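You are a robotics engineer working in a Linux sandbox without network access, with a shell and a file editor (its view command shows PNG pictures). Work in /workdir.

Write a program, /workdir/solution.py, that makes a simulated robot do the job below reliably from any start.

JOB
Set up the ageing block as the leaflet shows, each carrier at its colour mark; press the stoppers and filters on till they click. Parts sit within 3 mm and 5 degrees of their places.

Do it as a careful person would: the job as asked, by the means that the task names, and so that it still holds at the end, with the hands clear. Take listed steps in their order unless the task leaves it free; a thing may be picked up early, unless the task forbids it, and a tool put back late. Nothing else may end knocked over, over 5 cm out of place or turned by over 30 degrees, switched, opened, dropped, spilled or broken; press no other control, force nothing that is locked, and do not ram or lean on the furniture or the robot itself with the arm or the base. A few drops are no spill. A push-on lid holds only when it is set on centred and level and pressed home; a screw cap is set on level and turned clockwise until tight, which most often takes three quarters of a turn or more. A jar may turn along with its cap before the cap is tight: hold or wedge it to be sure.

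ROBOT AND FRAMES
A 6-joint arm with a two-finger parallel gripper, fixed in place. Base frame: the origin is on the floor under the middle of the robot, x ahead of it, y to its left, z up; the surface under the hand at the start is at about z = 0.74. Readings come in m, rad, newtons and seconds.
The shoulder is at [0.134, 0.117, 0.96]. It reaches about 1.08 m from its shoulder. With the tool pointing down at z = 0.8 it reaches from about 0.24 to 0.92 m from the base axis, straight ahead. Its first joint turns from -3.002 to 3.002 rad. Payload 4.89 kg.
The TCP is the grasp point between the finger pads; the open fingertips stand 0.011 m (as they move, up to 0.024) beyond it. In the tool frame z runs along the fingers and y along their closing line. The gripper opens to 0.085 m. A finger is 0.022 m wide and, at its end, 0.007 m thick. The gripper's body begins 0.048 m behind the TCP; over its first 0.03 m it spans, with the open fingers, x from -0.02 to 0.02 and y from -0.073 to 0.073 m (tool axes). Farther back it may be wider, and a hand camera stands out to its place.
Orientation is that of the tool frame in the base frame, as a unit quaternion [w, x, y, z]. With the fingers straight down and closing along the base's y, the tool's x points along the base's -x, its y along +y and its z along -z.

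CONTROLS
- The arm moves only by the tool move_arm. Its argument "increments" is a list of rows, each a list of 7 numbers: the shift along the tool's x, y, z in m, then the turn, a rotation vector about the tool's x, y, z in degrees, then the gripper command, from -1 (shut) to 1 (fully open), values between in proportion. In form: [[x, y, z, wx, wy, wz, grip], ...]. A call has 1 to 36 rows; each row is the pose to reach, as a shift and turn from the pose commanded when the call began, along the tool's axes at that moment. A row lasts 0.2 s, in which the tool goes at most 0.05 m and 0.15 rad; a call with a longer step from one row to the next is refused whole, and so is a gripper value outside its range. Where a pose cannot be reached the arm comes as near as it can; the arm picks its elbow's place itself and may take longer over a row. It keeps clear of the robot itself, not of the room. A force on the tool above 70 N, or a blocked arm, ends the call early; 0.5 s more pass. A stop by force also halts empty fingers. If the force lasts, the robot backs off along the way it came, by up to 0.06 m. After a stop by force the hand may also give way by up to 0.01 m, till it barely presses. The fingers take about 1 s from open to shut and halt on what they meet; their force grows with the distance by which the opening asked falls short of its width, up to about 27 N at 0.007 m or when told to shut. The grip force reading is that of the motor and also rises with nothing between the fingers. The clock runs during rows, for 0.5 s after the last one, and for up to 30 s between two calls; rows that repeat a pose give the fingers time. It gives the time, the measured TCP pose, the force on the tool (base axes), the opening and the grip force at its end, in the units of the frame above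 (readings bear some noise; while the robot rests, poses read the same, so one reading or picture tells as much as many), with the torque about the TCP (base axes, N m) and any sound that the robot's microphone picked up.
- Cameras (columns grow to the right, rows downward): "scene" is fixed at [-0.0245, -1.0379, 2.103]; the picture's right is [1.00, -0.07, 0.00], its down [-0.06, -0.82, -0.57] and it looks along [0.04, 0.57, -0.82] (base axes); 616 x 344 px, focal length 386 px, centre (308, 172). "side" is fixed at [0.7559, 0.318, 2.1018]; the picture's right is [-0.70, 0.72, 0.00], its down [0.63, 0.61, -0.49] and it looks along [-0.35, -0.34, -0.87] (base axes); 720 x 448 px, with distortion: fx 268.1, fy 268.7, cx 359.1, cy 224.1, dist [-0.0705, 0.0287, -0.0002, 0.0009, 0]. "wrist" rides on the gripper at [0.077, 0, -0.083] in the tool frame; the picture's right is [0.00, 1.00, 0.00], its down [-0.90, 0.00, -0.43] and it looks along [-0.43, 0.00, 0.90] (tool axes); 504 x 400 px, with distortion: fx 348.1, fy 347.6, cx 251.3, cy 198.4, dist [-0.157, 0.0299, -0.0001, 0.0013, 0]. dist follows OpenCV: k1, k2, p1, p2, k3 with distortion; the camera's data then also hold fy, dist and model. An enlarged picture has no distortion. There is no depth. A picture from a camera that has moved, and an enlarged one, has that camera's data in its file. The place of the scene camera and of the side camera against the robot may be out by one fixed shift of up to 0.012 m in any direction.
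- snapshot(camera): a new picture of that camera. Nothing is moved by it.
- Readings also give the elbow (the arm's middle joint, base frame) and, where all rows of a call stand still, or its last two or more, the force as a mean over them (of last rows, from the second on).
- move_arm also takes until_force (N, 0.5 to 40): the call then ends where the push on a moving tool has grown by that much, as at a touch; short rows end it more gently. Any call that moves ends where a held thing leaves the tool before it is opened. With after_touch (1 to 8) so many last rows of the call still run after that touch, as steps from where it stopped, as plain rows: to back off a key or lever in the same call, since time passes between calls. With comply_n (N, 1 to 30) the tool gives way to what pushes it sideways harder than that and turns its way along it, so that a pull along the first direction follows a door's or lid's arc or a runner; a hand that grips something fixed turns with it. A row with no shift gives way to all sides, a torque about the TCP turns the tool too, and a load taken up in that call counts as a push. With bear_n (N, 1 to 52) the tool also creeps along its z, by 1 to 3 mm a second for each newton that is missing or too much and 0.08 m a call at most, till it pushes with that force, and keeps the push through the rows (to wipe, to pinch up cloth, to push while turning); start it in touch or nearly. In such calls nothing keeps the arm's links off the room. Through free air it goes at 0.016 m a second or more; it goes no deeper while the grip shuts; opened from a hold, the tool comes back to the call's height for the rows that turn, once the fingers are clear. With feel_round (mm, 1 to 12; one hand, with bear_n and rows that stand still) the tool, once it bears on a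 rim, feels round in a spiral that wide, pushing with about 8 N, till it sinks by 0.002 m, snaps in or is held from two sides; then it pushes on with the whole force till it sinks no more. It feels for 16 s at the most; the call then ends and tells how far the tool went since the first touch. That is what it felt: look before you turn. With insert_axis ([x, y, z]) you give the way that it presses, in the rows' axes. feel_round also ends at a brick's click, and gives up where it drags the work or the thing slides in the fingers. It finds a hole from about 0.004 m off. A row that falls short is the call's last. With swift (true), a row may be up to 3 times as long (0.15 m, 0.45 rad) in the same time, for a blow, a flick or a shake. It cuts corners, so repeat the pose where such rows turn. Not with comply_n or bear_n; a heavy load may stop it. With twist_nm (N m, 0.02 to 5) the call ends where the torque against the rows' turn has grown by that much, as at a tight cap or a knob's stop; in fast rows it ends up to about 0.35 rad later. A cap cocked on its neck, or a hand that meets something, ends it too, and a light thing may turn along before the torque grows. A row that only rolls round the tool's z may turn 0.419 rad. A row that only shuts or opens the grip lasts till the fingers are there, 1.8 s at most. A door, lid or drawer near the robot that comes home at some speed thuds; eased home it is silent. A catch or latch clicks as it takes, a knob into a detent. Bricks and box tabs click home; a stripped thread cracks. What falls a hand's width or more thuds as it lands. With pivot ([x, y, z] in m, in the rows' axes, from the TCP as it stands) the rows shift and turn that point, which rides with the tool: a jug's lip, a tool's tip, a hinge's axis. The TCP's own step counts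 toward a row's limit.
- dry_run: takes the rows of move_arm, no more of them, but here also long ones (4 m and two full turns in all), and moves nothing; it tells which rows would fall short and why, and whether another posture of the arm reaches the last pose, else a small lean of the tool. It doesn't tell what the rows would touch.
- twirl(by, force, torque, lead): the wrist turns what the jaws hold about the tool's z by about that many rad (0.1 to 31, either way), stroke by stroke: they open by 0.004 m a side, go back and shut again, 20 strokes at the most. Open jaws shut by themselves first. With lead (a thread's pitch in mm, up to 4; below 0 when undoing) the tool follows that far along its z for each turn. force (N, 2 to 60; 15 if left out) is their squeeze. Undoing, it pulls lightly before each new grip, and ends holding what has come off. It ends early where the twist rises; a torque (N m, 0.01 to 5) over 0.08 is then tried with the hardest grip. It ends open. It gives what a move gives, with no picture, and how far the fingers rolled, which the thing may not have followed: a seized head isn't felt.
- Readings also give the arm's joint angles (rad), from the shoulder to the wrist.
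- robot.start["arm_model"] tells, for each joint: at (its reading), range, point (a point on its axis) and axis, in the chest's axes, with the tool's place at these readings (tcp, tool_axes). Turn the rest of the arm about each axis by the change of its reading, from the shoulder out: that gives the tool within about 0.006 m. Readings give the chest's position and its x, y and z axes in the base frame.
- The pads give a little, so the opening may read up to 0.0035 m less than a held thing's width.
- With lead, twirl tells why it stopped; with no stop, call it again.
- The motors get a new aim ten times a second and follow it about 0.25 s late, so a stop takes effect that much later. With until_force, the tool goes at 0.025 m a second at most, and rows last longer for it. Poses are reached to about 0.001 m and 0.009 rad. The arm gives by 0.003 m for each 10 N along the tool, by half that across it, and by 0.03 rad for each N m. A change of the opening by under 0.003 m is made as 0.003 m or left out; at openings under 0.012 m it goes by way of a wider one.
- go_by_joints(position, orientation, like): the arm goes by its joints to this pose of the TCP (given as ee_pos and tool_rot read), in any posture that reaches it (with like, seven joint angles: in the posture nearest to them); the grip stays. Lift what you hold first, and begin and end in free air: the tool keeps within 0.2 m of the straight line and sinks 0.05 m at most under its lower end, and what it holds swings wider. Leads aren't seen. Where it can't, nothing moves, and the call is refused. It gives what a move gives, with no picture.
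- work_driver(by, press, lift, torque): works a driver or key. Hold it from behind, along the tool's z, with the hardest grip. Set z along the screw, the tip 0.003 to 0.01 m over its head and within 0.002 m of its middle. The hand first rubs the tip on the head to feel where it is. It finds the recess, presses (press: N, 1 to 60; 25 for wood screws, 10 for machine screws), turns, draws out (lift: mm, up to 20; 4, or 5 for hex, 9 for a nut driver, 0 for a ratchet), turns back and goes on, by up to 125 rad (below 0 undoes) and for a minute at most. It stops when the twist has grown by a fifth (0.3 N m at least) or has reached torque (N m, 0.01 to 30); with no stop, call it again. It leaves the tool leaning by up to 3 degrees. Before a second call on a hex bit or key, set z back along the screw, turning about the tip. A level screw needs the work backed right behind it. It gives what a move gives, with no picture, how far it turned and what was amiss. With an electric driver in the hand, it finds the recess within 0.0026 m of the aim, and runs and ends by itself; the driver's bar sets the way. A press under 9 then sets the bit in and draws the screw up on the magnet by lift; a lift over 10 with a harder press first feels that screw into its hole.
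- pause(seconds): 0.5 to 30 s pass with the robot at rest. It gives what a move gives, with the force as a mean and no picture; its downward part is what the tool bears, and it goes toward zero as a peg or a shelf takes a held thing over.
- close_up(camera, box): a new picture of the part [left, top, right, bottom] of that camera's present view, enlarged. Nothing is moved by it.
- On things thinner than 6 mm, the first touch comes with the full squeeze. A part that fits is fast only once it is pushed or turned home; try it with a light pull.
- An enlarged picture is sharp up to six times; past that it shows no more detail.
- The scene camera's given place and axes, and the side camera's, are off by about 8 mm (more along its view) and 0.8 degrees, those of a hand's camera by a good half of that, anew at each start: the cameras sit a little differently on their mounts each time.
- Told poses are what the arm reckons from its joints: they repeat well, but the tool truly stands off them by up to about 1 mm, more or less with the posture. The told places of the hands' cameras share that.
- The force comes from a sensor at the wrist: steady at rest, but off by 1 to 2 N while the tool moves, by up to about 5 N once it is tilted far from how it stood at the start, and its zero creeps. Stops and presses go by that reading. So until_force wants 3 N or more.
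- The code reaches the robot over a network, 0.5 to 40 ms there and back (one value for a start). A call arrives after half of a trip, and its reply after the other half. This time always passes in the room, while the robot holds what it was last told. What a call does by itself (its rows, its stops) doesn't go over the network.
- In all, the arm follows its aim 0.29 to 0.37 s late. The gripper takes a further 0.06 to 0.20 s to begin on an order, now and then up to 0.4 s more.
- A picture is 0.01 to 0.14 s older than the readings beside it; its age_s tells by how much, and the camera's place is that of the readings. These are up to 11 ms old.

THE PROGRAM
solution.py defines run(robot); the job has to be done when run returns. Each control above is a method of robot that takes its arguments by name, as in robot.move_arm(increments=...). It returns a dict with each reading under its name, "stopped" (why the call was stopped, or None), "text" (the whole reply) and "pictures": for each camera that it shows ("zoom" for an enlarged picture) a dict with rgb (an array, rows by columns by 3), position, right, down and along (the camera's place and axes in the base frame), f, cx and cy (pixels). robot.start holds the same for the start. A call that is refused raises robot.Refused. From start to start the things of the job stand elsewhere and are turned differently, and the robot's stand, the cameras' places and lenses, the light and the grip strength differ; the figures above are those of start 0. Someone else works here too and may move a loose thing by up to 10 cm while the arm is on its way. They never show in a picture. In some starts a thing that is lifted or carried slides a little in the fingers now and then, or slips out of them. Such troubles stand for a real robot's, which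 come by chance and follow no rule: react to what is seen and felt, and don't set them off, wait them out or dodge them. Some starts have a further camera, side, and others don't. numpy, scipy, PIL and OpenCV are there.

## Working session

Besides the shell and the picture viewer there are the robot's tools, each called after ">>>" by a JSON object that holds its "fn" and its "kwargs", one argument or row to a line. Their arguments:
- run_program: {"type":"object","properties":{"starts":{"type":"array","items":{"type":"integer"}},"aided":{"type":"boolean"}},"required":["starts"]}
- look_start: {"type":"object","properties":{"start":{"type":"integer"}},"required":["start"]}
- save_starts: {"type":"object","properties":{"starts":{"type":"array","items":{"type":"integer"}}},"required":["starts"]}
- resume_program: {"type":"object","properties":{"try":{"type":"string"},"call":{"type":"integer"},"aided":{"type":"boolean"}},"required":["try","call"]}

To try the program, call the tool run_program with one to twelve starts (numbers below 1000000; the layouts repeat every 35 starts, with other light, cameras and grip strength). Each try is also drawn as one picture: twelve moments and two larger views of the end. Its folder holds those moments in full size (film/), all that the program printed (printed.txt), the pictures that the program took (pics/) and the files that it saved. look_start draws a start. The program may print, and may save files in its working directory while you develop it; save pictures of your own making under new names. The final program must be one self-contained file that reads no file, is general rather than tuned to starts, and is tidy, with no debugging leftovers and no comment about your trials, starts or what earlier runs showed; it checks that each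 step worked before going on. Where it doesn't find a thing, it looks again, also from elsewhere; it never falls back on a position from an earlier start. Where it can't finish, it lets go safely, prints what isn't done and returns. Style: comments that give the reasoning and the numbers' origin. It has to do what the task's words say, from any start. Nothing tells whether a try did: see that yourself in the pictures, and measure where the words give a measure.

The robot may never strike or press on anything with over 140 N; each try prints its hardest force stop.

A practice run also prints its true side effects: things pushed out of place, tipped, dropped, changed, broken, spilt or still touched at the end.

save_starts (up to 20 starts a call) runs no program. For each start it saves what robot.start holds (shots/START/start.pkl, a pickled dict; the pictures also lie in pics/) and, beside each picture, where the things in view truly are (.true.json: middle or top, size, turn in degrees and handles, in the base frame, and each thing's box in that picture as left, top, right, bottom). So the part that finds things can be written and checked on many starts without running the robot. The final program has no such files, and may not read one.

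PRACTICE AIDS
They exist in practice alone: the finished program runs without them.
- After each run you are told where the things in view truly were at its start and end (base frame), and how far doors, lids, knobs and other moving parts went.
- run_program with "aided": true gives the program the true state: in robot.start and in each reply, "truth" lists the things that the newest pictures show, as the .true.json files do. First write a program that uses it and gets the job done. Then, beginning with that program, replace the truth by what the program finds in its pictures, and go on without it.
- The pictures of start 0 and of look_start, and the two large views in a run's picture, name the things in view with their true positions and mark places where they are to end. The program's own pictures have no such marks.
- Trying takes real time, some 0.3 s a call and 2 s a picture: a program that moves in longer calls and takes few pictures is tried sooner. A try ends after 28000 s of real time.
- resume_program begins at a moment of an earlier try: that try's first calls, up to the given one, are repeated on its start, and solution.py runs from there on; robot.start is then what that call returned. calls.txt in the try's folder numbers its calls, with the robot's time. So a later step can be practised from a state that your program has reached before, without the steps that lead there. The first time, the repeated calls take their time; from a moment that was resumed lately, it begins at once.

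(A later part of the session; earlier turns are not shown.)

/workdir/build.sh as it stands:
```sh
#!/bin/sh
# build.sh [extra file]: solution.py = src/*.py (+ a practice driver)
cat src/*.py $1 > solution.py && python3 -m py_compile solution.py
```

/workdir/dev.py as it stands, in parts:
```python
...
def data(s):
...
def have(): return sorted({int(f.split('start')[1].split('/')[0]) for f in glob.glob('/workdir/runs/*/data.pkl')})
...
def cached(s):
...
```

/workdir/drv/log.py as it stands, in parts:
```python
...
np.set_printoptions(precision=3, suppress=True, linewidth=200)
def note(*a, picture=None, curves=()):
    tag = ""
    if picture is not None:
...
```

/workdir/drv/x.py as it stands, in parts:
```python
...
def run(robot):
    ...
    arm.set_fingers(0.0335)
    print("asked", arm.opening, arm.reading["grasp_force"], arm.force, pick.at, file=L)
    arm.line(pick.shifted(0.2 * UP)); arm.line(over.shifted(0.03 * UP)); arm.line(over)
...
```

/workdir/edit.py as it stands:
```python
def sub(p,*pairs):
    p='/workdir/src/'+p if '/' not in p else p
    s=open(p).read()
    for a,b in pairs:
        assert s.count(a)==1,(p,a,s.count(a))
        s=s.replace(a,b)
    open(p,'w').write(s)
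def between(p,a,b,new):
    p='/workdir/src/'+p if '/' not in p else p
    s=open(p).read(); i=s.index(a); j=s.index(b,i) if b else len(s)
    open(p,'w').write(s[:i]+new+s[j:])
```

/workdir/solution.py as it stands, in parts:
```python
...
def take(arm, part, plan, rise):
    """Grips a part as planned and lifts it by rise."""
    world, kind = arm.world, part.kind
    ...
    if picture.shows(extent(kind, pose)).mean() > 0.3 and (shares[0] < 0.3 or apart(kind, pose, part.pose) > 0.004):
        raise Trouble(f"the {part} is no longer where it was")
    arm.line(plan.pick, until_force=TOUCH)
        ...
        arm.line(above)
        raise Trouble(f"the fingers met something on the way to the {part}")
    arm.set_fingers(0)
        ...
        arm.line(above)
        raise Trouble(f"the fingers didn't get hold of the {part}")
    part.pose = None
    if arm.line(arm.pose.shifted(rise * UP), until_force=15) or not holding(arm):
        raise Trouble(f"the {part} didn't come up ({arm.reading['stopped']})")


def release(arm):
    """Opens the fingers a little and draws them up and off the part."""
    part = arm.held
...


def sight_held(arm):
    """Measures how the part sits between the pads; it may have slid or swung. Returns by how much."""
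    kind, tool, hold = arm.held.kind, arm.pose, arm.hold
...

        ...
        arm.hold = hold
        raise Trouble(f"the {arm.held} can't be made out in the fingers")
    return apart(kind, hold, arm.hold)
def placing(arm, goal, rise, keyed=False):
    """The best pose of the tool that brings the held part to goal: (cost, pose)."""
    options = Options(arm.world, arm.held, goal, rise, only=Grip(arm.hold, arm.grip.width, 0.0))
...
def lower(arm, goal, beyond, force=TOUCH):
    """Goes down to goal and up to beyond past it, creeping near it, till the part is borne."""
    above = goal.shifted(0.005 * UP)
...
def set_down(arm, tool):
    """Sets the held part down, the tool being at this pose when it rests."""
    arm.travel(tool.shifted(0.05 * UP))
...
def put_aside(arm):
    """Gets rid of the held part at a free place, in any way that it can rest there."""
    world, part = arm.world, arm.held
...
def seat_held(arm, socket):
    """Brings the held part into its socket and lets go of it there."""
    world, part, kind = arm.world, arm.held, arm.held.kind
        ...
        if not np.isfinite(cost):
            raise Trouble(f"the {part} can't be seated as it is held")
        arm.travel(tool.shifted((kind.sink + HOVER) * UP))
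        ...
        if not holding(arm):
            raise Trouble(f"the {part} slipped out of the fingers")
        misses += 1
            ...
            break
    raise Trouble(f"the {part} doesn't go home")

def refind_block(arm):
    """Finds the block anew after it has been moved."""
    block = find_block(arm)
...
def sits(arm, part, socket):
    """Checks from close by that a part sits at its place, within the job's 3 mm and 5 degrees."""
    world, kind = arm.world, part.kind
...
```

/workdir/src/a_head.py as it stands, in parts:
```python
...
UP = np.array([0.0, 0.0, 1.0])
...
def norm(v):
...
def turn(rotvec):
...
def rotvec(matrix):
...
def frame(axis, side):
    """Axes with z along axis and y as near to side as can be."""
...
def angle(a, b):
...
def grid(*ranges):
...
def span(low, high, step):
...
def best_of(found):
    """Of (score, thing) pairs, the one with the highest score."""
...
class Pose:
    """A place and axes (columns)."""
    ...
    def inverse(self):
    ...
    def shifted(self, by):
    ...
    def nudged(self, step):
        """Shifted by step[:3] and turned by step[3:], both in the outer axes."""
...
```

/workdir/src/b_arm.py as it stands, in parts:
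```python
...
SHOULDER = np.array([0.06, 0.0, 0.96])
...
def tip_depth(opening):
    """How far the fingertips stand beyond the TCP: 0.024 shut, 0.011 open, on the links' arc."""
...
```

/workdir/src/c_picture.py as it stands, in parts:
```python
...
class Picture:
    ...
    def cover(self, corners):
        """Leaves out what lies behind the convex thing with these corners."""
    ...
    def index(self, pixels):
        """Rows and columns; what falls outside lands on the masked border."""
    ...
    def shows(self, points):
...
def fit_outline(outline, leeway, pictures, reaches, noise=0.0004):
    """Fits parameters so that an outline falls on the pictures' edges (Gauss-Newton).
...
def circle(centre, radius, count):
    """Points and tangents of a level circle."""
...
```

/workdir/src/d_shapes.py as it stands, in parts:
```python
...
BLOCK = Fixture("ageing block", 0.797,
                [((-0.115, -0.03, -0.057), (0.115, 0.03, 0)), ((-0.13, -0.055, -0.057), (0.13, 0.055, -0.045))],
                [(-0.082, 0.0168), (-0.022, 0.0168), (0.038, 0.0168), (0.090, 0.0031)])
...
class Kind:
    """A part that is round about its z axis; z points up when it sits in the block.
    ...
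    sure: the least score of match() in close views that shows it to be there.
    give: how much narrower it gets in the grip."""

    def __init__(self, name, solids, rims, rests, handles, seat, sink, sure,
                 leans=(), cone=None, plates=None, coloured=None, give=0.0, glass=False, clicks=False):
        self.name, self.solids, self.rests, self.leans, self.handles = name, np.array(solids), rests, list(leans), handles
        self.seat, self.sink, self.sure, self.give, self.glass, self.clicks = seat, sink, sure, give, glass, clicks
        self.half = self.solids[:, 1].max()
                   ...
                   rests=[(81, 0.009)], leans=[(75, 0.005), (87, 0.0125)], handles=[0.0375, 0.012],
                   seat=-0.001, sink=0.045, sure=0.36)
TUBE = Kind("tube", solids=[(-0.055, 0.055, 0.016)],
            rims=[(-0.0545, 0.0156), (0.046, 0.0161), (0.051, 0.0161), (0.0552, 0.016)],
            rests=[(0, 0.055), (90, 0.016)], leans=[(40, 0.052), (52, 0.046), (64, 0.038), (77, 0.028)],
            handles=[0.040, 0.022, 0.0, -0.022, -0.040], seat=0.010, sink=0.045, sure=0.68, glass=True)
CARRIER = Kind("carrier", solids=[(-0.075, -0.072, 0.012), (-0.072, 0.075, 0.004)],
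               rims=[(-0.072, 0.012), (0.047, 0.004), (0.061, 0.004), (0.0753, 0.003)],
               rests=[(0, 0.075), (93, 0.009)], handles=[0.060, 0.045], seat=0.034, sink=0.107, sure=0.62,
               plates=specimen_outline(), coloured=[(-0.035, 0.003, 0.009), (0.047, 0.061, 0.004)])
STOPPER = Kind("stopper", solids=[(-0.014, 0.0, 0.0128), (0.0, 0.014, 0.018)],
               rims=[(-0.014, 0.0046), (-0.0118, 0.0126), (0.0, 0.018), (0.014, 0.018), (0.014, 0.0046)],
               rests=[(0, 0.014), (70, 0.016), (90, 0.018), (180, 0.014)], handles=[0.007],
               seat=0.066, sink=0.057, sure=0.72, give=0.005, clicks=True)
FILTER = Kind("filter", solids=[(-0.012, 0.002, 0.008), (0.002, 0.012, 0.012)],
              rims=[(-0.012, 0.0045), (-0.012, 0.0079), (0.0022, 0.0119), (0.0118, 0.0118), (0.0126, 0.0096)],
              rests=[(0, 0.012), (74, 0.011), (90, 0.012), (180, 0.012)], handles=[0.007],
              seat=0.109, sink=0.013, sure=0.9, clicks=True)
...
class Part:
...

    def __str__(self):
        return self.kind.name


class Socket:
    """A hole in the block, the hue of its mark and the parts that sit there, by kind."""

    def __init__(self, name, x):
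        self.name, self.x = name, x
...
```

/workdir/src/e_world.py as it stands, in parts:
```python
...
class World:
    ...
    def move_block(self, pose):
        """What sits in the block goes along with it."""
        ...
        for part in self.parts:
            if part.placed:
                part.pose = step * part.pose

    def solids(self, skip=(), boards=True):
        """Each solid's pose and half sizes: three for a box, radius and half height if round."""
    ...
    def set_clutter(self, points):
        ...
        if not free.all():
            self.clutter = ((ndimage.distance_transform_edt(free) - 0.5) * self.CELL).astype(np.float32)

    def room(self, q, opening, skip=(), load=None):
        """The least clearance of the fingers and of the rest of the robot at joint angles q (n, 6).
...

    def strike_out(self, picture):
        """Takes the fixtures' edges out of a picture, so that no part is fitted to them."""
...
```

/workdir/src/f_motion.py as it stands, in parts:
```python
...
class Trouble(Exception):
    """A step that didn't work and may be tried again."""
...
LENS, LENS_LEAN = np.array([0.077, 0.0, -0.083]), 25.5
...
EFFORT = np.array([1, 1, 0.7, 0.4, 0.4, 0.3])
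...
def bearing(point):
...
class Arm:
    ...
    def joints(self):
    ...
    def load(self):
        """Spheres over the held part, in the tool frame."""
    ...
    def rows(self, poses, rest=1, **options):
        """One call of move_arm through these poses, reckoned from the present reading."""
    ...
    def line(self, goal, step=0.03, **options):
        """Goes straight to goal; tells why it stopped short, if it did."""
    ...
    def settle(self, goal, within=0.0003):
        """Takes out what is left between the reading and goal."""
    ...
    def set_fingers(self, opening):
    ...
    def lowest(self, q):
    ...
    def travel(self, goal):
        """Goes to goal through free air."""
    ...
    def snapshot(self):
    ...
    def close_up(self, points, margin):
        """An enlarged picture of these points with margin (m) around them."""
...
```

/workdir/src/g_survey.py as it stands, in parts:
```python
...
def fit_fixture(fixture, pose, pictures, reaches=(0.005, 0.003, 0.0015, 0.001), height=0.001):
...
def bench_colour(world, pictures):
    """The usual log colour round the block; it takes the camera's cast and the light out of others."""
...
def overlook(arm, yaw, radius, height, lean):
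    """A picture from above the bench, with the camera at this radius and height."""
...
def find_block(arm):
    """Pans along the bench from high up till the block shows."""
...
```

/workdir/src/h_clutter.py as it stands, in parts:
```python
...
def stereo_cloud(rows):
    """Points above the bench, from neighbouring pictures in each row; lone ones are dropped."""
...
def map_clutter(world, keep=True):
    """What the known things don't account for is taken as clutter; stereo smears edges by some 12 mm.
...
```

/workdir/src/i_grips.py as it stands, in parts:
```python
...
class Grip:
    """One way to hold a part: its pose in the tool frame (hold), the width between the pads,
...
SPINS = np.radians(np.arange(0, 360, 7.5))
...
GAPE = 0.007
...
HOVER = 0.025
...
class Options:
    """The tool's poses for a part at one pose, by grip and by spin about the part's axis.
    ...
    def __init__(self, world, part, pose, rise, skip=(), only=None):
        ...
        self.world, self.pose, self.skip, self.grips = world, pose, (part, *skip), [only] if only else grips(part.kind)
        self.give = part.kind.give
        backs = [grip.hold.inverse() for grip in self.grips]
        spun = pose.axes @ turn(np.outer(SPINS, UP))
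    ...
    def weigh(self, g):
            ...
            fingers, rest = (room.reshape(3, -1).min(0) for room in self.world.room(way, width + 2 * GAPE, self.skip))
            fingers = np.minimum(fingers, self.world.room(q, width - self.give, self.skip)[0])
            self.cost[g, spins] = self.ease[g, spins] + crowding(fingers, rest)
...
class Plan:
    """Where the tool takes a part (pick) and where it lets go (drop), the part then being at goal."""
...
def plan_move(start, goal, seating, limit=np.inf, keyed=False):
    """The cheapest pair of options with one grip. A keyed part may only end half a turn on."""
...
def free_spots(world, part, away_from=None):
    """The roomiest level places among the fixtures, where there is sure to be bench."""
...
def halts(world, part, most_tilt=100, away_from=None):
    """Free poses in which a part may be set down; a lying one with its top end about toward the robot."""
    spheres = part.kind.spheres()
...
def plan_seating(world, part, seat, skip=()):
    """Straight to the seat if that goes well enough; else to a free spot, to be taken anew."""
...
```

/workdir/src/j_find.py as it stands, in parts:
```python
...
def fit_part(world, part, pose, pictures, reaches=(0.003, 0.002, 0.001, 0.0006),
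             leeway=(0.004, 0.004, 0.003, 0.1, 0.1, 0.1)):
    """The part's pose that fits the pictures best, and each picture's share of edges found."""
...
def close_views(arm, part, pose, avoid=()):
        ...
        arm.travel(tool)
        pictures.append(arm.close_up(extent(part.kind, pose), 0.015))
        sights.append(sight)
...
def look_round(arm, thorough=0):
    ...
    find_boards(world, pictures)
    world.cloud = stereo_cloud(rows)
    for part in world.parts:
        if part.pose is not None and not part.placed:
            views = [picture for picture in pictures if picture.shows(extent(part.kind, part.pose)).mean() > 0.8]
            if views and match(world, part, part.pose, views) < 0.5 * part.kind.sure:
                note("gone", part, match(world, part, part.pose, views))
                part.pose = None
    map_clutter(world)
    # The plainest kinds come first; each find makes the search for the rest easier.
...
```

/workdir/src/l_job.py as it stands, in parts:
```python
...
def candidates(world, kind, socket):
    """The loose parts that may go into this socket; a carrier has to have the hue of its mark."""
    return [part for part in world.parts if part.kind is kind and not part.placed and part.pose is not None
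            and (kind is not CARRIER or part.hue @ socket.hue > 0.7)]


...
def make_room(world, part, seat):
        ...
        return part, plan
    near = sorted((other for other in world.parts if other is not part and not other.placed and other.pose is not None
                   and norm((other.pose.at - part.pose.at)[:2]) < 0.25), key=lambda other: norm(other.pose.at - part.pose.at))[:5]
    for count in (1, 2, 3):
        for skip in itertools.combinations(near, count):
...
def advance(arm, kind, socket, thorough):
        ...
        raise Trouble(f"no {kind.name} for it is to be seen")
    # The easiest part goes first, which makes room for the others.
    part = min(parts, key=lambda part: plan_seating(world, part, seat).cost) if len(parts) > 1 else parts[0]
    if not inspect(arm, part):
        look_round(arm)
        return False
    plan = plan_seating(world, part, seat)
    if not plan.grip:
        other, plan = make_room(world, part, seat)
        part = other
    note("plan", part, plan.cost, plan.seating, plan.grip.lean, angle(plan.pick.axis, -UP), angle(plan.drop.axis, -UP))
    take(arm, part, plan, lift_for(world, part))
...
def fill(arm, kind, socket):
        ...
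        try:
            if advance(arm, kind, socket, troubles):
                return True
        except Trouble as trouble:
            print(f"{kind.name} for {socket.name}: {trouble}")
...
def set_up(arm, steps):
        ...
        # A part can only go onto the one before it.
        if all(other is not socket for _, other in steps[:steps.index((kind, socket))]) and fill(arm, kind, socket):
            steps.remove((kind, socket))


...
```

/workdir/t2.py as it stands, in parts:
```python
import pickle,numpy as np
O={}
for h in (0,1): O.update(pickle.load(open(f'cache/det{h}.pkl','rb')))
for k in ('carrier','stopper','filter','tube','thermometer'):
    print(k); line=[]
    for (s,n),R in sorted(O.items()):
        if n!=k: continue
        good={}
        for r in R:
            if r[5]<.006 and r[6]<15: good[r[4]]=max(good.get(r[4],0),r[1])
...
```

```bash
cd /workdir
python3 - <<'E'
from edit import *
sub('d_shapes.py',
 ('''    give: how much narrower it gets in the grip."""''','''    soft: a hard grip would squash it."""'''),
 ('coloured=None, give=0.0, glass=False','coloured=None, soft=False, glass=False'),
 ('self.seat, self.sink, self.sure, self.give, self.glass, self.clicks = seat, sink, sure, give, glass, clicks','self.seat, self.sink, self.sure, self.soft, self.glass, self.clicks = seat, sink, sure, soft, glass, clicks'),
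 ('give=0.005, clicks=True','soft=True, clicks=True'),
 ('seat=-0.001, sink=0.045, sure=0.36','seat=-0.001, sink=0.045, sure=0.42'),
 ('''STOPPER = Kind("stopper"''','''# The end of a carrier that stands out of its tube.
STEM = Kind("stem", solids=[(0.046, 0.075, 0.004)], rims=CARRIER.circles[1:], rests=[], handles=[], seat=0, sink=0, sure=0)
STOPPER = Kind("stopper"'''),
 ('''    def __str__(self):
        return self.kind.name
''','''    def __str__(self):
        return self.kind.name

    def gaps(self, points):
        """About how far the points are from the part."""
        spheres = self.kind.spheres()
        return (norm(points[:, None] - self.pose(spheres[:, :3])) - spheres[:, 3]).min(1)
'''))
sub('i_grips.py',
 ("        self.give = part.kind.give\n",""),
 ("self.world.room(q, width - self.give, self.skip)","self.world.room(q, width, self.skip)"))
sub('e_world.py',
 ('''    def strike_out(self, picture):''','''    def loose(self):
        """The parts whose places are known and that don't sit in the block yet."""
        return [part for part in self.parts if part.pose is not None and not part.placed]

    def strike_out(self, picture):'''))
sub('j_find.py',
 ("pictures.append(arm.close_up(extent(part.kind, pose), 0.015))","pictures.append(arm.world.strike_out(arm.close_up(extent(part.kind, pose), 0.015)))"),
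 ('''    for part in world.parts:
        if part.pose is not None and not part.placed:
            views = [picture for picture in pictures if picture.shows(extent(part.kind, part.pose)).mean() > 0.8]
            if views and match(world, part, part.pose, views) < 0.5 * part.kind.sure:
                note("gone", part, match(world, part, part.pose, views))
                part.pose = None
''','''    for part in world.loose():
        views = [picture for picture in pictures if picture.shows(extent(part.kind, part.pose)).mean() > 0.8]
        if views and match(world, part, part.pose, views) < 0.45 * part.kind.sure:
            note("gone", part, match(world, part, part.pose, views))
            part.pose = None
'''))
E
cat > src/k_hands.py <<'E'


# ---------------------------------------------------------------- taking and setting down

# A push (N) that tells a touch from the 1 to 2 N by which the reading is off in motion.
TOUCH = 4.0
# Rows this long (m) take the tool along at 7.5 mm/s; a stop takes 0.35 s, and so comes some 9 N late.
CREEP = 0.0015
# A stopper is gripped only this much (m) under its width: its bore is just 1.2 mm wider than the stem.
GENTLE = 0.0027
# How far a held part may be off its expected pose: shifts across, along the closing line and
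# upward (m), roll, pitch and spin (rad). On its rest it keeps its height and slant; aloft it may
# sink between the pads and swing.
RESTING = (0.0015, 0.002, 0.0002, 0.02, 0.003, 0.3)
ALOFT = (0.001, 0.0003, 0.003, 0.003, 0.05, 0.1)


def holding(arm):
    """Whether the fingers still press on something as wide as the part; the pads give by up to 0.0035 m."""
    return (arm.held is not None and arm.reading["grasp_force"] > 0.6
            and -0.005 - 0.005 * arm.held.kind.soft < arm.opening - arm.grip.width < 0.003)


def fit_held(arm, picture, leeway, start=np.zeros(6)):
    """The held part's pose in the tool frame that fits the picture, and the share of edges found."""
    kind, tool, hold = arm.held.kind, arm.pose, arm.hold
    closing = np.array([0, 1.0, 0])
    shifts, turns = frame(UP @ tool.axes, closing), np.column_stack([np.cross(closing, hold.axis), closing, hold.axis])
    handle = hold.inverse()((tip_depth(arm.opening) - 0.008) * UP)[2] * UP
    squash = min(arm.opening / arm.grip.width, 1) if kind.soft else 1

    def moved(x):
        x = start + x[:6]
        pivot = Pose(hold(handle), hold.axes).nudged(np.concatenate([shifts @ x[:3], turns @ x[3:]]))
        return Pose(pivot(-handle), pivot.axes)

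    def outline(x, _):
        pose = moved(x)
        points, tangents, seen = kind.outline(pose, tool.inverse()(picture.camera.at))
        # Blur changes a part's apparent size by 1 or 2 %, so the size is left free: it tells no depth.
        points = pose.at + (points - pose.at) * (1 + x[6]) * (1, squash, 1)
        return tool(points), tangents @ tool.axes.T, seen

    x, _, shares = fit_outline(outline, (*leeway, 0.02), [picture], (0.0025, 0.0015, 0.001, 0.0005))
    return shares[0], moved(x)


def held_picture(arm):
    return arm.world.strike_out(arm.close_up(extent(arm.held.kind, arm.pose * arm.hold), 0.01))


def grasp(arm, part, grip, tool):
    """Takes the open hand down to this pose and shuts it on the part."""
    world, kind = arm.world, part.kind
    arm.set_fingers(grip.width + 2 * GAPE)
    above = tool.shifted(0.05 * UP)
    arm.travel(above)
    # It may have been moved while the arm was on its way.
    picture = arm.close_up(extent(kind, part.pose), 0.008)
    in_view = picture.shows(extent(kind, part.pose)).mean() > 0.3
    pose, shares = fit_part(world, part, part.pose, [world.strike_out(picture)], (0.002, 0.001),
                            (0.001, 0.001, 0.0003, 0, 0, 0.01))
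    note("hover", part, shares, apart(kind, pose, part.pose), in_view, picture=picture)
    if in_view and not part.placed and (shares[0] < 0.3 or apart(kind, pose, part.pose) > 0.004):
        raise Trouble(f"the {part} is no longer where it was")
    arm.line(tool, until_force=TOUCH)
    if norm(arm.pose.at - tool.at) > 0.003:
        note("blocked", arm.pose.at - tool.at, arm.reading["stopped"])
        arm.line(above)
        raise Trouble(f"the fingers met something on the way to the {part}")
    arm.set_fingers(grip.width - GENTLE if kind.soft else 0)
    arm.held, arm.grip, arm.hold = part, grip, arm.pose.inverse() * part.pose
    note("grip", part, arm.opening, grip.width, grip.lean, arm.reading["grasp_force"], arm.force)
    if not holding(arm):
        release(arm)
        raise Trouble(f"the fingers didn't get hold of the {part}")


def take(arm, part, plan, rise):
    """Grips a part as planned and lifts it by rise."""
    grasp(arm, part, plan.grip, plan.pick)
    # The pads have centred it, and may have rolled it.
    picture = held_picture(arm)
    share, hold = fit_held(arm, picture, RESTING)
    note("taken", part, share, (hold.at - arm.hold.at) * 1000, np.degrees(rotvec(hold.axes @ arm.hold.axes.T)), picture=picture, curves=[part.kind.outline(arm.pose * hold, picture.camera.at)], keep=arm)
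    if share > 0.35 and apart(part.kind, hold, arm.hold) < 0.005:
        arm.hold = hold
    part.pose = None
    if arm.line(arm.pose.shifted(rise * UP), until_force=15) or not holding(arm):
        raise Trouble(f"the {part} didn't come up ({arm.reading['stopped']})")


def release(arm):
    """Opens the fingers a little and draws them up and off the part."""
    arm.held.pose = arm.pose * arm.hold
    arm.held = None
    arm.set_fingers(max(arm.grip.width, arm.opening) + 2 * GAPE)
    arm.line(arm.pose.shifted(0.05 * UP), step=0.01)


def sight_held(arm):
    """Measures how the part sits between the pads; it may have slid or swung. Returns by how much."""
    picture, before = held_picture(arm), arm.hold
    share, hold = fit_held(arm, picture, ALOFT)
    # One rim is easily taken for the next, so a fit far off has to be clearly better.
    other = best_of([fit_held(arm, picture, ALOFT, np.array([across, 0, up, 0, pitch, 0]))
                     for across, up, pitch in grid((-0.004, 0, 0.004), (-0.01, -0.005, 0, 0.005), (-0.2, 0, 0.2))])
    first = share
    if other[0] > share + 0.12:
        share, hold = other
    note("held", arm.held, share, (hold.at - arm.hold.at) * 1000, np.degrees(rotvec(hold.axes @ arm.hold.axes.T)), "first", first, "other", other[0], picture=picture, curves=[arm.held.kind.outline(arm.pose * hold, picture.camera.at)], keep=arm)
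    if share < 0.35:
        raise Trouble(f"the {arm.held} can't be made out in the fingers")
    arm.hold = hold
    return apart(arm.held.kind, before, hold)


def placing(arm, goal, rise, keyed=False):
    """The best pose of the tool that brings the held part to goal: (cost, pose)."""
    options = Options(arm.world, arm.held, goal, rise, only=Grip(arm.hold, arm.grip.width, 0.0))
    options.weigh(0)
    costs = options.cost[0] + 0.5 * np.abs(options.q[0] - arm.joints) @ EFFORT
    costs[keyed & (np.abs(np.sin(SPINS)) > 0.01)] = np.inf
    return costs.min(), options.tool(0, costs.argmin())


def lower(arm, goal, beyond, force=TOUCH):
    """Goes down to goal and up to beyond past it, creeping near it, till the part is borne."""
    above = goal.shifted(0.005 * UP)
    if arm.pose.at[2] > above.at[2] and arm.line(above, step=0.004, until_force=force):
        return
    arm.line(goal.shifted(-beyond * UP), step=CREEP, until_force=force)


def set_down(arm, tool):
    """Sets the held part down, the tool being at this pose when it rests."""
    arm.travel(tool.shifted(0.05 * UP))
    # A gentle grip would slide down a part before the touch is felt.
    lower(arm, tool, 0.002 if arm.held.kind.soft else 0.012)
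    note("set down", arm.held, (arm.pose.at - tool.at) * 1000, arm.reading["stopped"])
    release(arm)


def put_aside(arm):
    """Gets rid of the held part at a free place, in any way that it can rest there."""
    world, part = arm.world, arm.held
    cost, tool = min([placing(arm, halt, 0.05) for halt in halts(world, part, 180)] + [(np.inf, None)],
                     key=lambda pair: pair[0])
    if not np.isfinite(cost):
        # No pose suits, so it is lowered as it hangs, till it touches.
        spot = free_spots(world, part)[0]
        spheres = arm.load()
        low = (arm.pose(spheres[:, :3])[:, 2] - spheres[:, 3]).min()
        middle = (arm.pose * arm.hold).at
        tool = arm.pose.shifted(spot - (middle[0], middle[1], min(low, arm.lowest(arm.joints[None])[0])))
    set_down(arm, tool)


# ---------------------------------------------------------------- seating

def sight_target(arm, socket):
    """Where the held part's middle is as it enters, and at the end; None if the place isn't seen.

    Part and place are seen in one view, so the arm's and the camera's errors drop out."""
    world, kind, block = arm.world, arm.held.kind, arm.world.fixtures[BLOCK]
    seat, carrier = socket.seat(block, kind), socket.parts.get(CARRIER)
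    if carrier:
        picture = arm.close_up(extent(STEM, carrier.pose)[:-1], 0.02)
    else:
        picture = arm.close_up(block(grid(np.clip(socket.x + np.array([-0.06, 0.06]), -0.115, 0.115), (-0.03, 0.03), (0,))), 0.008)
    for low, high, radius in () if kind.glass else kind.solids:
        picture.cover((arm.pose * arm.hold)(np.vstack([circle((0, 0, z), radius + 0.0005, 16)[0] for z in (low, high)])))

    def fit_stem(start):
        x, _, shares = fit_outline(lambda x, _: STEM.outline(carrier.pose.shifted(start + x), picture.camera.at),
                                   (0.002, 0.002, 0), [picture], (0.002, 0.001, 0.0005))
        return shares[0] - 20 * norm(start + x), start + x

    if carrier:
        # The stem has some play in the tube and in the stopper.
        share, shift = best_of([fit_stem(start) for start in grid((-0.003, 0, 0.003), (-0.003, 0, 0.003), (0,))])
        mouth = carrier.pose(CARRIER.half * UP) + shift
        curves = [STEM.outline(carrier.pose.shifted(shift), picture.camera.at)]
    else:
        pose, (share,) = fit_fixture(BLOCK, block, [picture], (0.002, 0.001, 0.0005), height=0.0003)
        shift = socket.seat(pose, kind).at - seat.at
        mouth = shift + (socket.parts[TUBE].pose(TUBE.half * UP) if TUBE in socket.parts else seat.at)
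        curves = [BLOCK.outline(pose)]
    note("target", share, shift * 1000, (mouth - seat.at)[:2] * 1000, picture=picture, curves=curves)
    if share < 0.35 or norm(shift) > 0.005:
        return None
    return np.array([*mouth[:2], seat.at[2] + kind.sink]), seat.at + shift * (1, 1, 0)


def enter(arm, axes, mouth, feel):
    """Brings the held part's middle to mouth and on into the opening; tells whether it went in."""
    kind = arm.held.kind
    over = Pose(mouth + 0.005 * UP - axes @ arm.hold.at, axes)
    inside = over.shifted(-(0.005 + min(0.01, kind.sink / 2)) * UP)
    if not arm.line(over, step=0.005, until_force=TOUCH):
        arm.settle(over)
    # After a stop the hand may have backed off, so a slower touch follows.
    if not (arm.line(inside, step=CREEP, until_force=TOUCH + 2) and arm.line(inside, step=CREEP / 3, until_force=TOUCH)):
        return True
    note("rim", ((arm.pose * arm.hold).at - mouth) * 1000, arm.force)
    if feel:
        arm.rows([arm.pose], rest=3, bear_n=8, feel_round=4, insert_axis=[float(v) for v in -UP @ arm.pose.axes])
        note("felt", ((arm.pose * arm.hold).at - mouth) * 1000, arm.reading["text"][-200:])
    else:
        # A picture leaves open how far along the line of sight the part's end is; the touch tells.
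        sight_held(arm)
        part = arm.pose * arm.hold
        sight = part(-kind.half * UP) - arm.pose(LENS)
        depth = np.clip(mouth[2] - part.at[2], -0.008, 0.008)
        arm.hold = arm.pose.inverse() * part.shifted(sight * depth / sight[2])
    return arm.clicked or (arm.pose * arm.hold).at[2] < mouth[2] - 0.004


def push_home(arm, end):
    """Slides the held part down till its middle is at end; tells whether it is home."""
    kind = arm.held.kind
    home = Pose(end - arm.pose.axes @ arm.hold.at, arm.pose.axes)
    if kind.soft:
        # Only a hard grip can press it, which is safe once its plug is in the tube.
        lower(arm, home.shifted(0.003 * UP), 0)
        arm.set_fingers(0)
    for force in (15, 22, 30, 38) if kind.clicks else (TOUCH + 2, 10, 15):
        if not arm.clicked:
            # The arm gives by 0.3 mm a newton.
            lower(arm, home, 0.008 + 0.0003 * force, force)
        left = arm.pose.at[2] - home.at[2]
        note("push", force, left * 1000, arm.force, arm.opening, arm.clicked)
        if arm.clicked if kind.clicks else left < 0.003:
            return True
    return not kind.clicks and left < 0.008


def seat_held(arm, socket):
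    """Brings the held part into its socket and lets go of it there."""
    world, part, kind = arm.world, arm.held, arm.held.kind
    misses, searched = 0, False
    for _ in range(8):
        seat = socket.seat(world.fixtures[BLOCK], kind)
        cost, tool = placing(arm, seat, kind.sink + HOVER, kind is CARRIER)
        if not np.isfinite(cost):
            raise Trouble(f"the {part} can't be seated as it is held")
        arm.travel(tool.shifted((kind.sink + HOVER) * UP))
        if sight_held(arm) > 0.006:
            continue
        target = sight_target(arm, socket)
        if target is None and searched:
            raise Trouble(f"the place for the {part} can't be made out")
        if target is None:
            searched = True
            refind_block(arm)
            continue
        cost, tool = placing(arm, seat, kind.sink + HOVER, kind is CARRIER)
        if not np.isfinite(cost) or angle(tool.axes[:, 1], arm.pose.axes[:, 1]) > 25:
            continue
        mouth, end = target
        arm.clicked = False
        entered = enter(arm, tool.axes, mouth, feel=misses > 0)
        # Where it was felt in, the touch knows the place better than the camera.
        if entered and push_home(arm, end + ((arm.pose * arm.hold).at - mouth) * (1, 1, 0)):
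            return release(arm)
        if not holding(arm):
            raise Trouble(f"the {part} slipped out of the fingers")
        if entered and kind.clicks:
            # Squeezed onto the stem, it would pull the carrier out with it.
            release(arm)
            break
        misses += 1
        rise = seat.at[2] + kind.sink + HOVER - (arm.pose * arm.hold).at[2]
        if arm.line(arm.pose.shifted(rise * UP), until_force=15) or misses > 2:
            break
    raise Trouble(f"the {part} doesn't go home")


def refind_block(arm):
    """Finds the block anew after it has been moved."""
    block = find_block(arm)
    pictures = []
    for side in (-1, 1):
        overlook(arm, bearing(block.at) + side * 0.15, min(norm(block.at[:2] - SHOULDER[:2]) - 0.15, 0.66), 1.22, 7)
        pictures.append(arm.close_up(block(BLOCK.points), 0.02))
    block, shares = fit_fixture(BLOCK, block, pictures)
    note("block", block.at, shares)
    if shares.max() > 0.5:
        arm.world.move_block(block)


def sits(arm, part, socket):
    """Checks from close by that a part sits at its place, within the job's 3 mm and 5 degrees."""
    world, kind = arm.world, part.kind
    seat, tried = socket.seat(world.fixtures[BLOCK], kind), []
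    for _ in range(3):
        pictures, sights = close_views(arm, part, seat, tried)
        tried += sights
        pose, shares = fit_part(world, part, Pose(seat.at, frame(UP, part.pose.axes[:, 1])), pictures)
        note("sits", part, shares, (pose.at - seat.at) * 1000, angle(pose.axis, UP), picture=pictures[0], curves=[kind.outline(pose, pictures[0].camera.at)])
        if shares.mean() > 0.45 and norm(pose.at - seat.at) < 0.003 and angle(pose.axis, UP) < 4:
            part.pose = pose
            return True
    return False


def twist(arm, socket):
    """By how much (rad) a carrier is turned from its place. Over 2 degrees it gets a second look."""
    carrier, pictures, tried = socket.parts[CARRIER], [], []
    seat = socket.seat(arm.world.fixtures[BLOCK], CARRIER)
    for _ in range(2):
        more, sights = close_views(arm, carrier, carrier.pose, tried)
        pictures, tried = pictures + more, tried + sights
        fits = [fit_part(arm.world, carrier, carrier.pose * Pose(np.zeros(3), turn(spin * UP)), pictures,
                         (0.0015, 0.001, 0.0005), (0.001, 0.001, 0.001, 0.01, 0.01, 0.2)) for spin in (0, -0.25, 0.25)]
        share, carrier.pose = best_of([(shares.mean() + 0.03 * (k == 0), pose) for k, (pose, shares) in enumerate(fits)])
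        side = carrier.pose.axes[:, 0] @ seat.axes
        off = np.arctan(side[1] / side[0])
        note("twist", np.degrees(off), share, [round(f[1].mean(), 2) for f in fits], (carrier.pose(CARRIER.half * UP) - seat(CARRIER.half * UP)) * 1000, picture=more[0], curves=[CARRIER.outline(carrier.pose, more[0].camera.at)], truth=seat)
        if abs(off) < np.radians(2):
            break
    return off


def true_up(arm, socket):
    """Turns a carrier where it stands, by its stem or its filter, till it is within 3 of the job's 5 degrees."""
    for _ in range(4):
        off = twist(arm, socket)
        if abs(off) < np.radians(3):
            return True
        carrier = socket.parts[CARRIER]
        part = socket.parts.get(FILTER, carrier)
        options = Options(arm.world, part, part.pose, 0.05, (carrier,))
        plan = plan_move(options, options, True)
        if not plan.grip:
            break
        grasp(arm, part, plan.grip, plan.pick)
        back = Pose(part.pose.at, turn(-off * UP)) * Pose(-part.pose.at, np.eye(3))
        arm.line(back * arm.pose)
        carrier.pose = back * carrier.pose
        release(arm)
    return False
E
python3 - <<'E'
from edit import *
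sub('l_job.py',
 ('''    return [part for part in world.parts if part.kind is kind and not part.placed and part.pose is not None
            and (kind is not CARRIER or part.hue @ socket.hue > 0.7)]
''','''    return [part for part in world.loose() if part.kind is kind and (kind is not CARRIER or part.hue @ socket.hue > 0.7)]


def in_the_way(world, kind, seat):
    """The loose parts that lie where a part has to pass on its way to the seat."""
    way = seat(np.outer(span(-kind.half, kind.half + kind.sink, 0.005), UP))
    way = way[way[:, 2] > BLOCK.top - 0.005]
    return [part for part in world.loose() if part.gaps(way).min() < kind.radius]
'''),
 ('''    near = sorted((other for other in world.parts if other is not part and not other.placed and other.pose is not None
                   and norm((other.pose.at - part.pose.at)[:2]) < 0.25), key=lambda other: norm(other.pose.at - part.pose.at))[:5]
''','''    near = sorted(world.loose(), key=lambda other: norm(other.pose.at - part.pose.at))[1:6]
'''),
 ('''    # The easiest part goes first, which makes room for the others.
    part = min(parts, key=lambda part: plan_seating(world, part, seat).cost) if len(parts) > 1 else parts[0]
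''','''    # What lies over the socket goes first; then the easiest part, which makes room for the others.
    first = in_the_way(world, kind, seat) or parts
    part = min(first, key=lambda part: plan_seating(world, part, seat).cost) if len(first) > 1 else first[0]
'''),
 ('''    plan = plan_seating(world, part, seat)
    if not plan.grip:
        other, plan = make_room(world, part, seat)
        part = other
''','''    plan = plan_seating(world, part, seat) if part in parts else Plan(np.inf)
    if not plan.grip:
        part, plan = make_room(world, part, seat)
'''),
 ('''    if part.placed:
        socket.parts[kind] = part
    return part.placed
''','''    if part.placed:
        socket.parts[kind] = part
    return part.placed
'''),
 ('''        if all(other is not socket for _, other in steps[:steps.index((kind, socket))]) and fill(arm, kind, socket):
            steps.remove((kind, socket))
''','''        if all(other is not socket for _, other in steps[:steps.index((kind, socket))]) and fill(arm, kind, socket):
            steps.remove((kind, socket))
'''),
 ('''            if advance(arm, kind, socket, troubles):
                return True
''','''            if kind in socket.parts or advance(arm, kind, socket, troubles):
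                # Whatever goes onto a carrier may have turned it.
                if CARRIER in socket.parts and not true_up(arm, socket):
                    print(f"the carrier in {socket.name} may not face the front squarely")
                return True
'''))
s=open('drv/log.py').read()
s=s.replace('def note(*a, picture=None, curves=()):\n    tag = ""','''import pickle
def note(*a, picture=None, curves=(), keep=None, truth=None):
    tag = ""
    if keep is not None:
        pickle.dump(dict(rgb=picture.rgb, f=picture.f, centre=picture.centre, cam=(picture.camera.at, picture.camera.axes), open=np.packbits(picture.open),
                         tool=(keep.pose.at, keep.pose.axes), hold=(keep.hold.at, keep.hold.axes), opening=keep.opening, width=keep.grip.width, kind=keep.held.kind.name), open(f"n{_N[0] + 1:03d}.pkl", "wb"))
    if truth is not None and "truth" in _R[0].robot.start:
        T = [t for t in _R[0].robot.snapshot(camera="wrist")["truth"] if t["name"] == "specimen carrier" and norm(np.array(t["centre"]) - truth.at) < 0.02]
        a += ("TRUE", [round((t["yaw"] - np.degrees(np.arctan2(truth.axes[1, 0], truth.axes[0, 0])) + 90) % 180 - 90, 1) for t in T])''')
open('drv/log.py','w').write(s)
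E
grep -n "give\|split" src/*.py | grep -v "gives\|given"; ./build.sh drv/log.py && cat > t.py <<'E'
from dev import *
import copy
h=int(sys.argv[1])
for s in have()[h::2]:
    D=data(s); w,c=cached(s); w.cloud=c; map_clutter(w); w.bench_colour=bench_colour(w,D['far']+D['near']); out={}
    for part,(t,P) in zip(w.parts,D['close']):
        a=match(w,part,part.pose,P)
        for p in P: w.strike_out(p); 
        b=polish(w,part,part.pose,P)
        out.setdefault(part.kind.name[:4],[]).append((round(a,2),round(b[0],2),round(apart(part.kind,b[1],part.pose)*1000,1)))
    print(s,' '.join(f"{k} {min(v,key=lambda x:x[1])} {max(x[2] for x in v)}" for k,v in sorted(out.items())).replace('np.float64','').replace('np.float32','').replace('(','').replace(')',''),flush=True)
E
export OMP_NUM_THREADS=1 OPENBLAS_NUM_THREADS=1; (python3 t.py 0 > o0 2>&1 & python3 t.py 1 > o1 2>&1; wait); cat o0 o1 | sort -n | cut -c1-170
```

```text
src/e_world.py:92:        # Plain faces give no points, and the fingers hide the tops of tall things: gaps of
src/k_hands.py:19:    """Whether the fingers still press on something as wide as the part; the pads give by up to 0.0035 m."""
0 carr 0.83, 0.8, 0.3 0.3 filt 1.08, 1.15, 0.7 0.7 stop 1.05, 1.05, 0.0 0.0 ther 0.53, 0.57, 0.7 0.7 tube 0.85, 0.86, 0.0 0.8
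1 carr 0.86, 0.77, 0.3 0.3 filt 1.09, 1.04, 0.6 0.6 stop 1.13, 1.11, 0.1 0.1 ther 0.51, 0.53, 1.6 1.6 tube 1.02, 1.02, 0.4 0.4
2 carr 0.89, 0.82, 0.3 0.3 filt 0.97, 1.07, 0.7 0.7 stop 1.02, 1.01, 0.1 0.1 ther 0.49, 0.51, 2.1 2.1 tube 1.0, 0.99, 0.6 0.7
3 carr 0.9, 0.86, 0.2 0.2 filt 1.14, 0.98, 0.1 0.5 stop 1.02, 1.0, 0.2 0.2 ther 0.52, 0.54, 0.4 0.4 tube 0.96, 0.96, 1.0 1.0
4 carr 0.87, 0.85, 0.2 0.2 filt 1.09, 1.15, 0.6 0.7 stop 1.05, 1.02, 0.1 0.1 ther 0.5, 0.49, 0.1 0.1 tube 1.07, 1.08, 0.5 0.5
5 carr 0.88, 0.8, 0.3 0.3 filt 1.15, 1.18, 0.5 0.5 stop 1.05, 1.07, 0.2 0.2 ther 0.46, 0.5, 2.2 2.2 tube 0.96, 0.89, 0.4 0.7
6 carr 0.84, 0.8, 0.2 0.3 filt 1.11, 1.02, 0.0 0.7 stop 1.08, 1.07, 0.2 0.2 ther 0.48, 0.49, 0.4 0.4 tube 0.89, 0.87, 0.6 0.6
7 carr 0.84, 0.77, 0.2 0.2 filt 1.1, 1.09, 0.6 0.7 stop 1.09, 1.1, 0.1 0.1 ther 0.52, 0.54, 0.3 0.3 tube 0.84, 0.84, 0.2 0.5
8 carr 0.89, 0.8, 0.2 0.2 filt 1.07, 1.13, 0.6 0.6 stop 0.87, 0.86, 0.1 0.1 ther 0.46, 0.46, 0.8 0.8 tube 0.96, 0.94, 0.5 0.6
9 carr 0.84, 0.8, 0.2 0.3 filt 1.01, 1.04, 0.8 0.8 stop 0.98, 0.99, 0.1 0.1 ther 0.54, 0.54, 0.8 0.8 tube 0.91, 0.85, 0.6 0.6
10 carr 0.86, 0.79, 0.2 0.2 filt 1.07, 1.13, 0.7 0.8 stop 0.9, 0.9, 0.0 0.0 ther 0.5, 0.52, 1.1 1.1 tube 0.96, 0.91, 0.4 0.5
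11 carr 0.9, 0.82, 0.1 0.1 filt 1.09, 1.14, 0.7 0.8 stop 1.14, 1.08, 0.1 0.1 ther 0.59, 0.6, 1.6 1.6 tube 1.06, 1.09, 0.3 0.5
12 carr 0.87, 0.81, 0.2 0.5 filt 0.95, 1.02, 0.8 0.8 stop 1.01, 1.02, 0.2 0.2 ther 0.53, 0.53, 0.5 0.5 tube 1.01, 1.01, 0.4 0.4
13 carr 0.89, 0.81, 0.2 0.2 filt 1.1, 1.12, 0.2 0.9 stop 0.92, 0.92, 0.4 0.4 ther 0.49, 0.5, 1.6 1.6 tube 0.97, 0.95, 0.4 0.4
14 carr 0.89, 0.85, 0.2 0.2 filt 1.09, 1.11, 0.7 0.7 stop 1.07, 1.06, 0.1 0.1 ther 0.58, 0.58, 0.5 0.5 tube 0.8, 0.8, 0.0 0.5
15 carr 0.88, 0.82, 0.1 0.3 filt 1.13, 1.13, 0.0 0.6 stop 1.01, 1.01, 0.2 0.2 ther 0.44, 0.44, 0.9 0.9 tube 1.09, 1.11, 0.6 0.6
16 carr 0.89, 0.81, 0.2 0.3 filt 1.11, 1.17, 0.6 0.6 stop 1.0, 1.0, 0.1 0.1 ther 0.48, 0.5, 0.5 0.5 tube 1.01, 1.01, 0.0 0.5
17 carr 0.74, 0.83, 4.7 4.7 filt 1.09, 0.97, 0.8 0.8 stop 1.07, 1.05, 0.4 0.4 ther 0.54, 0.54, 0.6 0.6 tube 1.04, 1.01, 0.4 0.6
18 carr 0.9, 0.85, 0.3 0.3 filt 1.16, 1.16, 0.0 0.6 stop 0.94, 0.94, 0.0 0.1 ther 0.5, 0.53, 1.1 1.1 tube 1.07, 1.04, 0.5 0.5
19 carr 0.85, 0.83, 0.3 0.3 filt 1.07, 1.14, 0.7 0.8 stop 1.04, 1.05, 0.1 0.1 ther 0.59, 0.6, 1.4 1.4 tube 1.03, 0.94, 0.5 0.6
20 carr 0.84, 0.77, 0.3 0.3 filt 1.11, 1.14, 0.6 0.6 stop 1.11, 1.11, 0.0 0.1 ther 0.47, 0.48, 0.7 0.7 tube 1.04, 1.01, 0.4 0.4
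21 carr 0.87, 0.81, 0.3 0.3 filt 0.91, 0.94, 0.2 0.2 stop 0.83, 0.83, 0.1 0.1 ther 0.54, 0.55, 1.6 1.6 tube 0.94, 0.87, 0.3 0.5
22 carr 0.87, 0.82, 0.4 0.4 filt 1.03, 1.1, 0.8 0.8 stop 1.1, 1.1, 0.1 0.2 ther 0.51, 0.57, 1.5 1.5 tube 0.99, 1.03, 0.6 0.6
23 carr 0.89, 0.81, 0.3 0.3 filt 1.13, 1.18, 0.6 0.7 stop 1.11, 1.09, 0.0 0.0 ther 0.51, 0.6, 0.1 0.1 tube 1.0, 0.98, 0.4 0.5
24 carr 0.86, 0.83, 0.2 0.3 filt 1.02, 1.09, 0.7 0.8 stop 1.06, 1.03, 0.0 0.1 ther 0.51, 0.52, 0.8 0.8 tube 0.99, 0.97, 0.5 0.5
25 carr 0.71, 0.78, 5.0 5.0 filt 1.05, 1.11, 0.7 0.8 stop 0.76, 0.76, 0.0 0.5 ther 0.49, 0.5, 0.4 0.4 tube 0.93, 1.03, 4.6 4.6
26 carr 0.87, 0.83, 0.2 0.3 filt 0.98, 1.05, 1.0 1.0 stop 0.99, 0.99, 0.3 0.3 ther 0.52, 0.5, 0.2 0.2 tube 0.96, 0.93, 0.6 0.6
27 carr 0.85, 0.76, 0.3 0.3 filt 1.08, 1.12, 0.6 0.7 stop 1.1, 1.1, 0.1 0.1 ther 0.51, 0.51, 0.2 0.2 tube 0.94, 0.88, 0.6 0.6
28 carr 0.87, 0.8, 0.3 0.3 filt 1.09, 1.16, 0.7 0.7 stop 1.05, 1.06, 0.1 0.1 ther 0.54, 0.6, 1.2 1.2 tube 0.93, 0.95, 0.8 0.8
29 carr 0.84, 0.79, 0.3 0.3 filt 1.09, 1.15, 0.7 0.8 stop 1.05, 1.06, 0.1 0.1 ther 0.5, 0.49, 0.3 0.3 tube 1.05, 1.08, 0.6 0.6
30 carr 0.88, 0.83, 0.3 0.3 filt 1.03, 1.02, 0.5 1.1 stop 1.1, 1.1, 0.0 0.2 ther 0.42, 0.42, 0.2 0.2 tube 0.78, 0.78, 0.1 0.3
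31 carr 0.88, 0.87, 0.3 0.3 filt 0.97, 0.98, 0.3 0.6 stop 0.92, 0.9, 0.4 0.4 ther 0.46, 0.44, 2.2 2.2 tube 0.97, 0.88, 0.5 0.9
32 carr 0.88, 0.84, 0.2 0.2 filt 1.02, 1.13, 0.6 0.6 stop 1.04, 1.04, 0.1 0.2 ther 0.57, 0.57, 0.4 0.4 tube 1.01, 1.01, 0.4 0.5
33 carr 0.86, 0.79, 0.0 0.3 filt 1.01, 1.01, 0.8 0.8 stop 1.01, 1.02, 0.1 0.1 ther 0.45, 0.47, 1.6 1.6 tube 1.0, 1.0, 0.5 0.6
34 carr 0.88, 0.83, 0.2 0.3 filt 1.12, 1.12, 0.2 0.7 stop 0.99, 0.99, 0.0 0.1 ther 0.4, 0.39, 2.0 2.0 tube 0.95, 0.96, 0.4 1.4
```

```bash
cd /workdir && python3 - <<'E'
from edit import *
sub('d_shapes.py',('sink=0.045, sure=0.42','sink=0.045, sure=0.39'))
sub('j_find.py',('''    world.cloud = stereo_cloud(rows)
''','''    world.cloud = stereo_cloud(rows)
    for picture in pictures:
        world.strike_out(picture)
'''))
E
./build.sh drv/log.py
```

```text
(no output)
```

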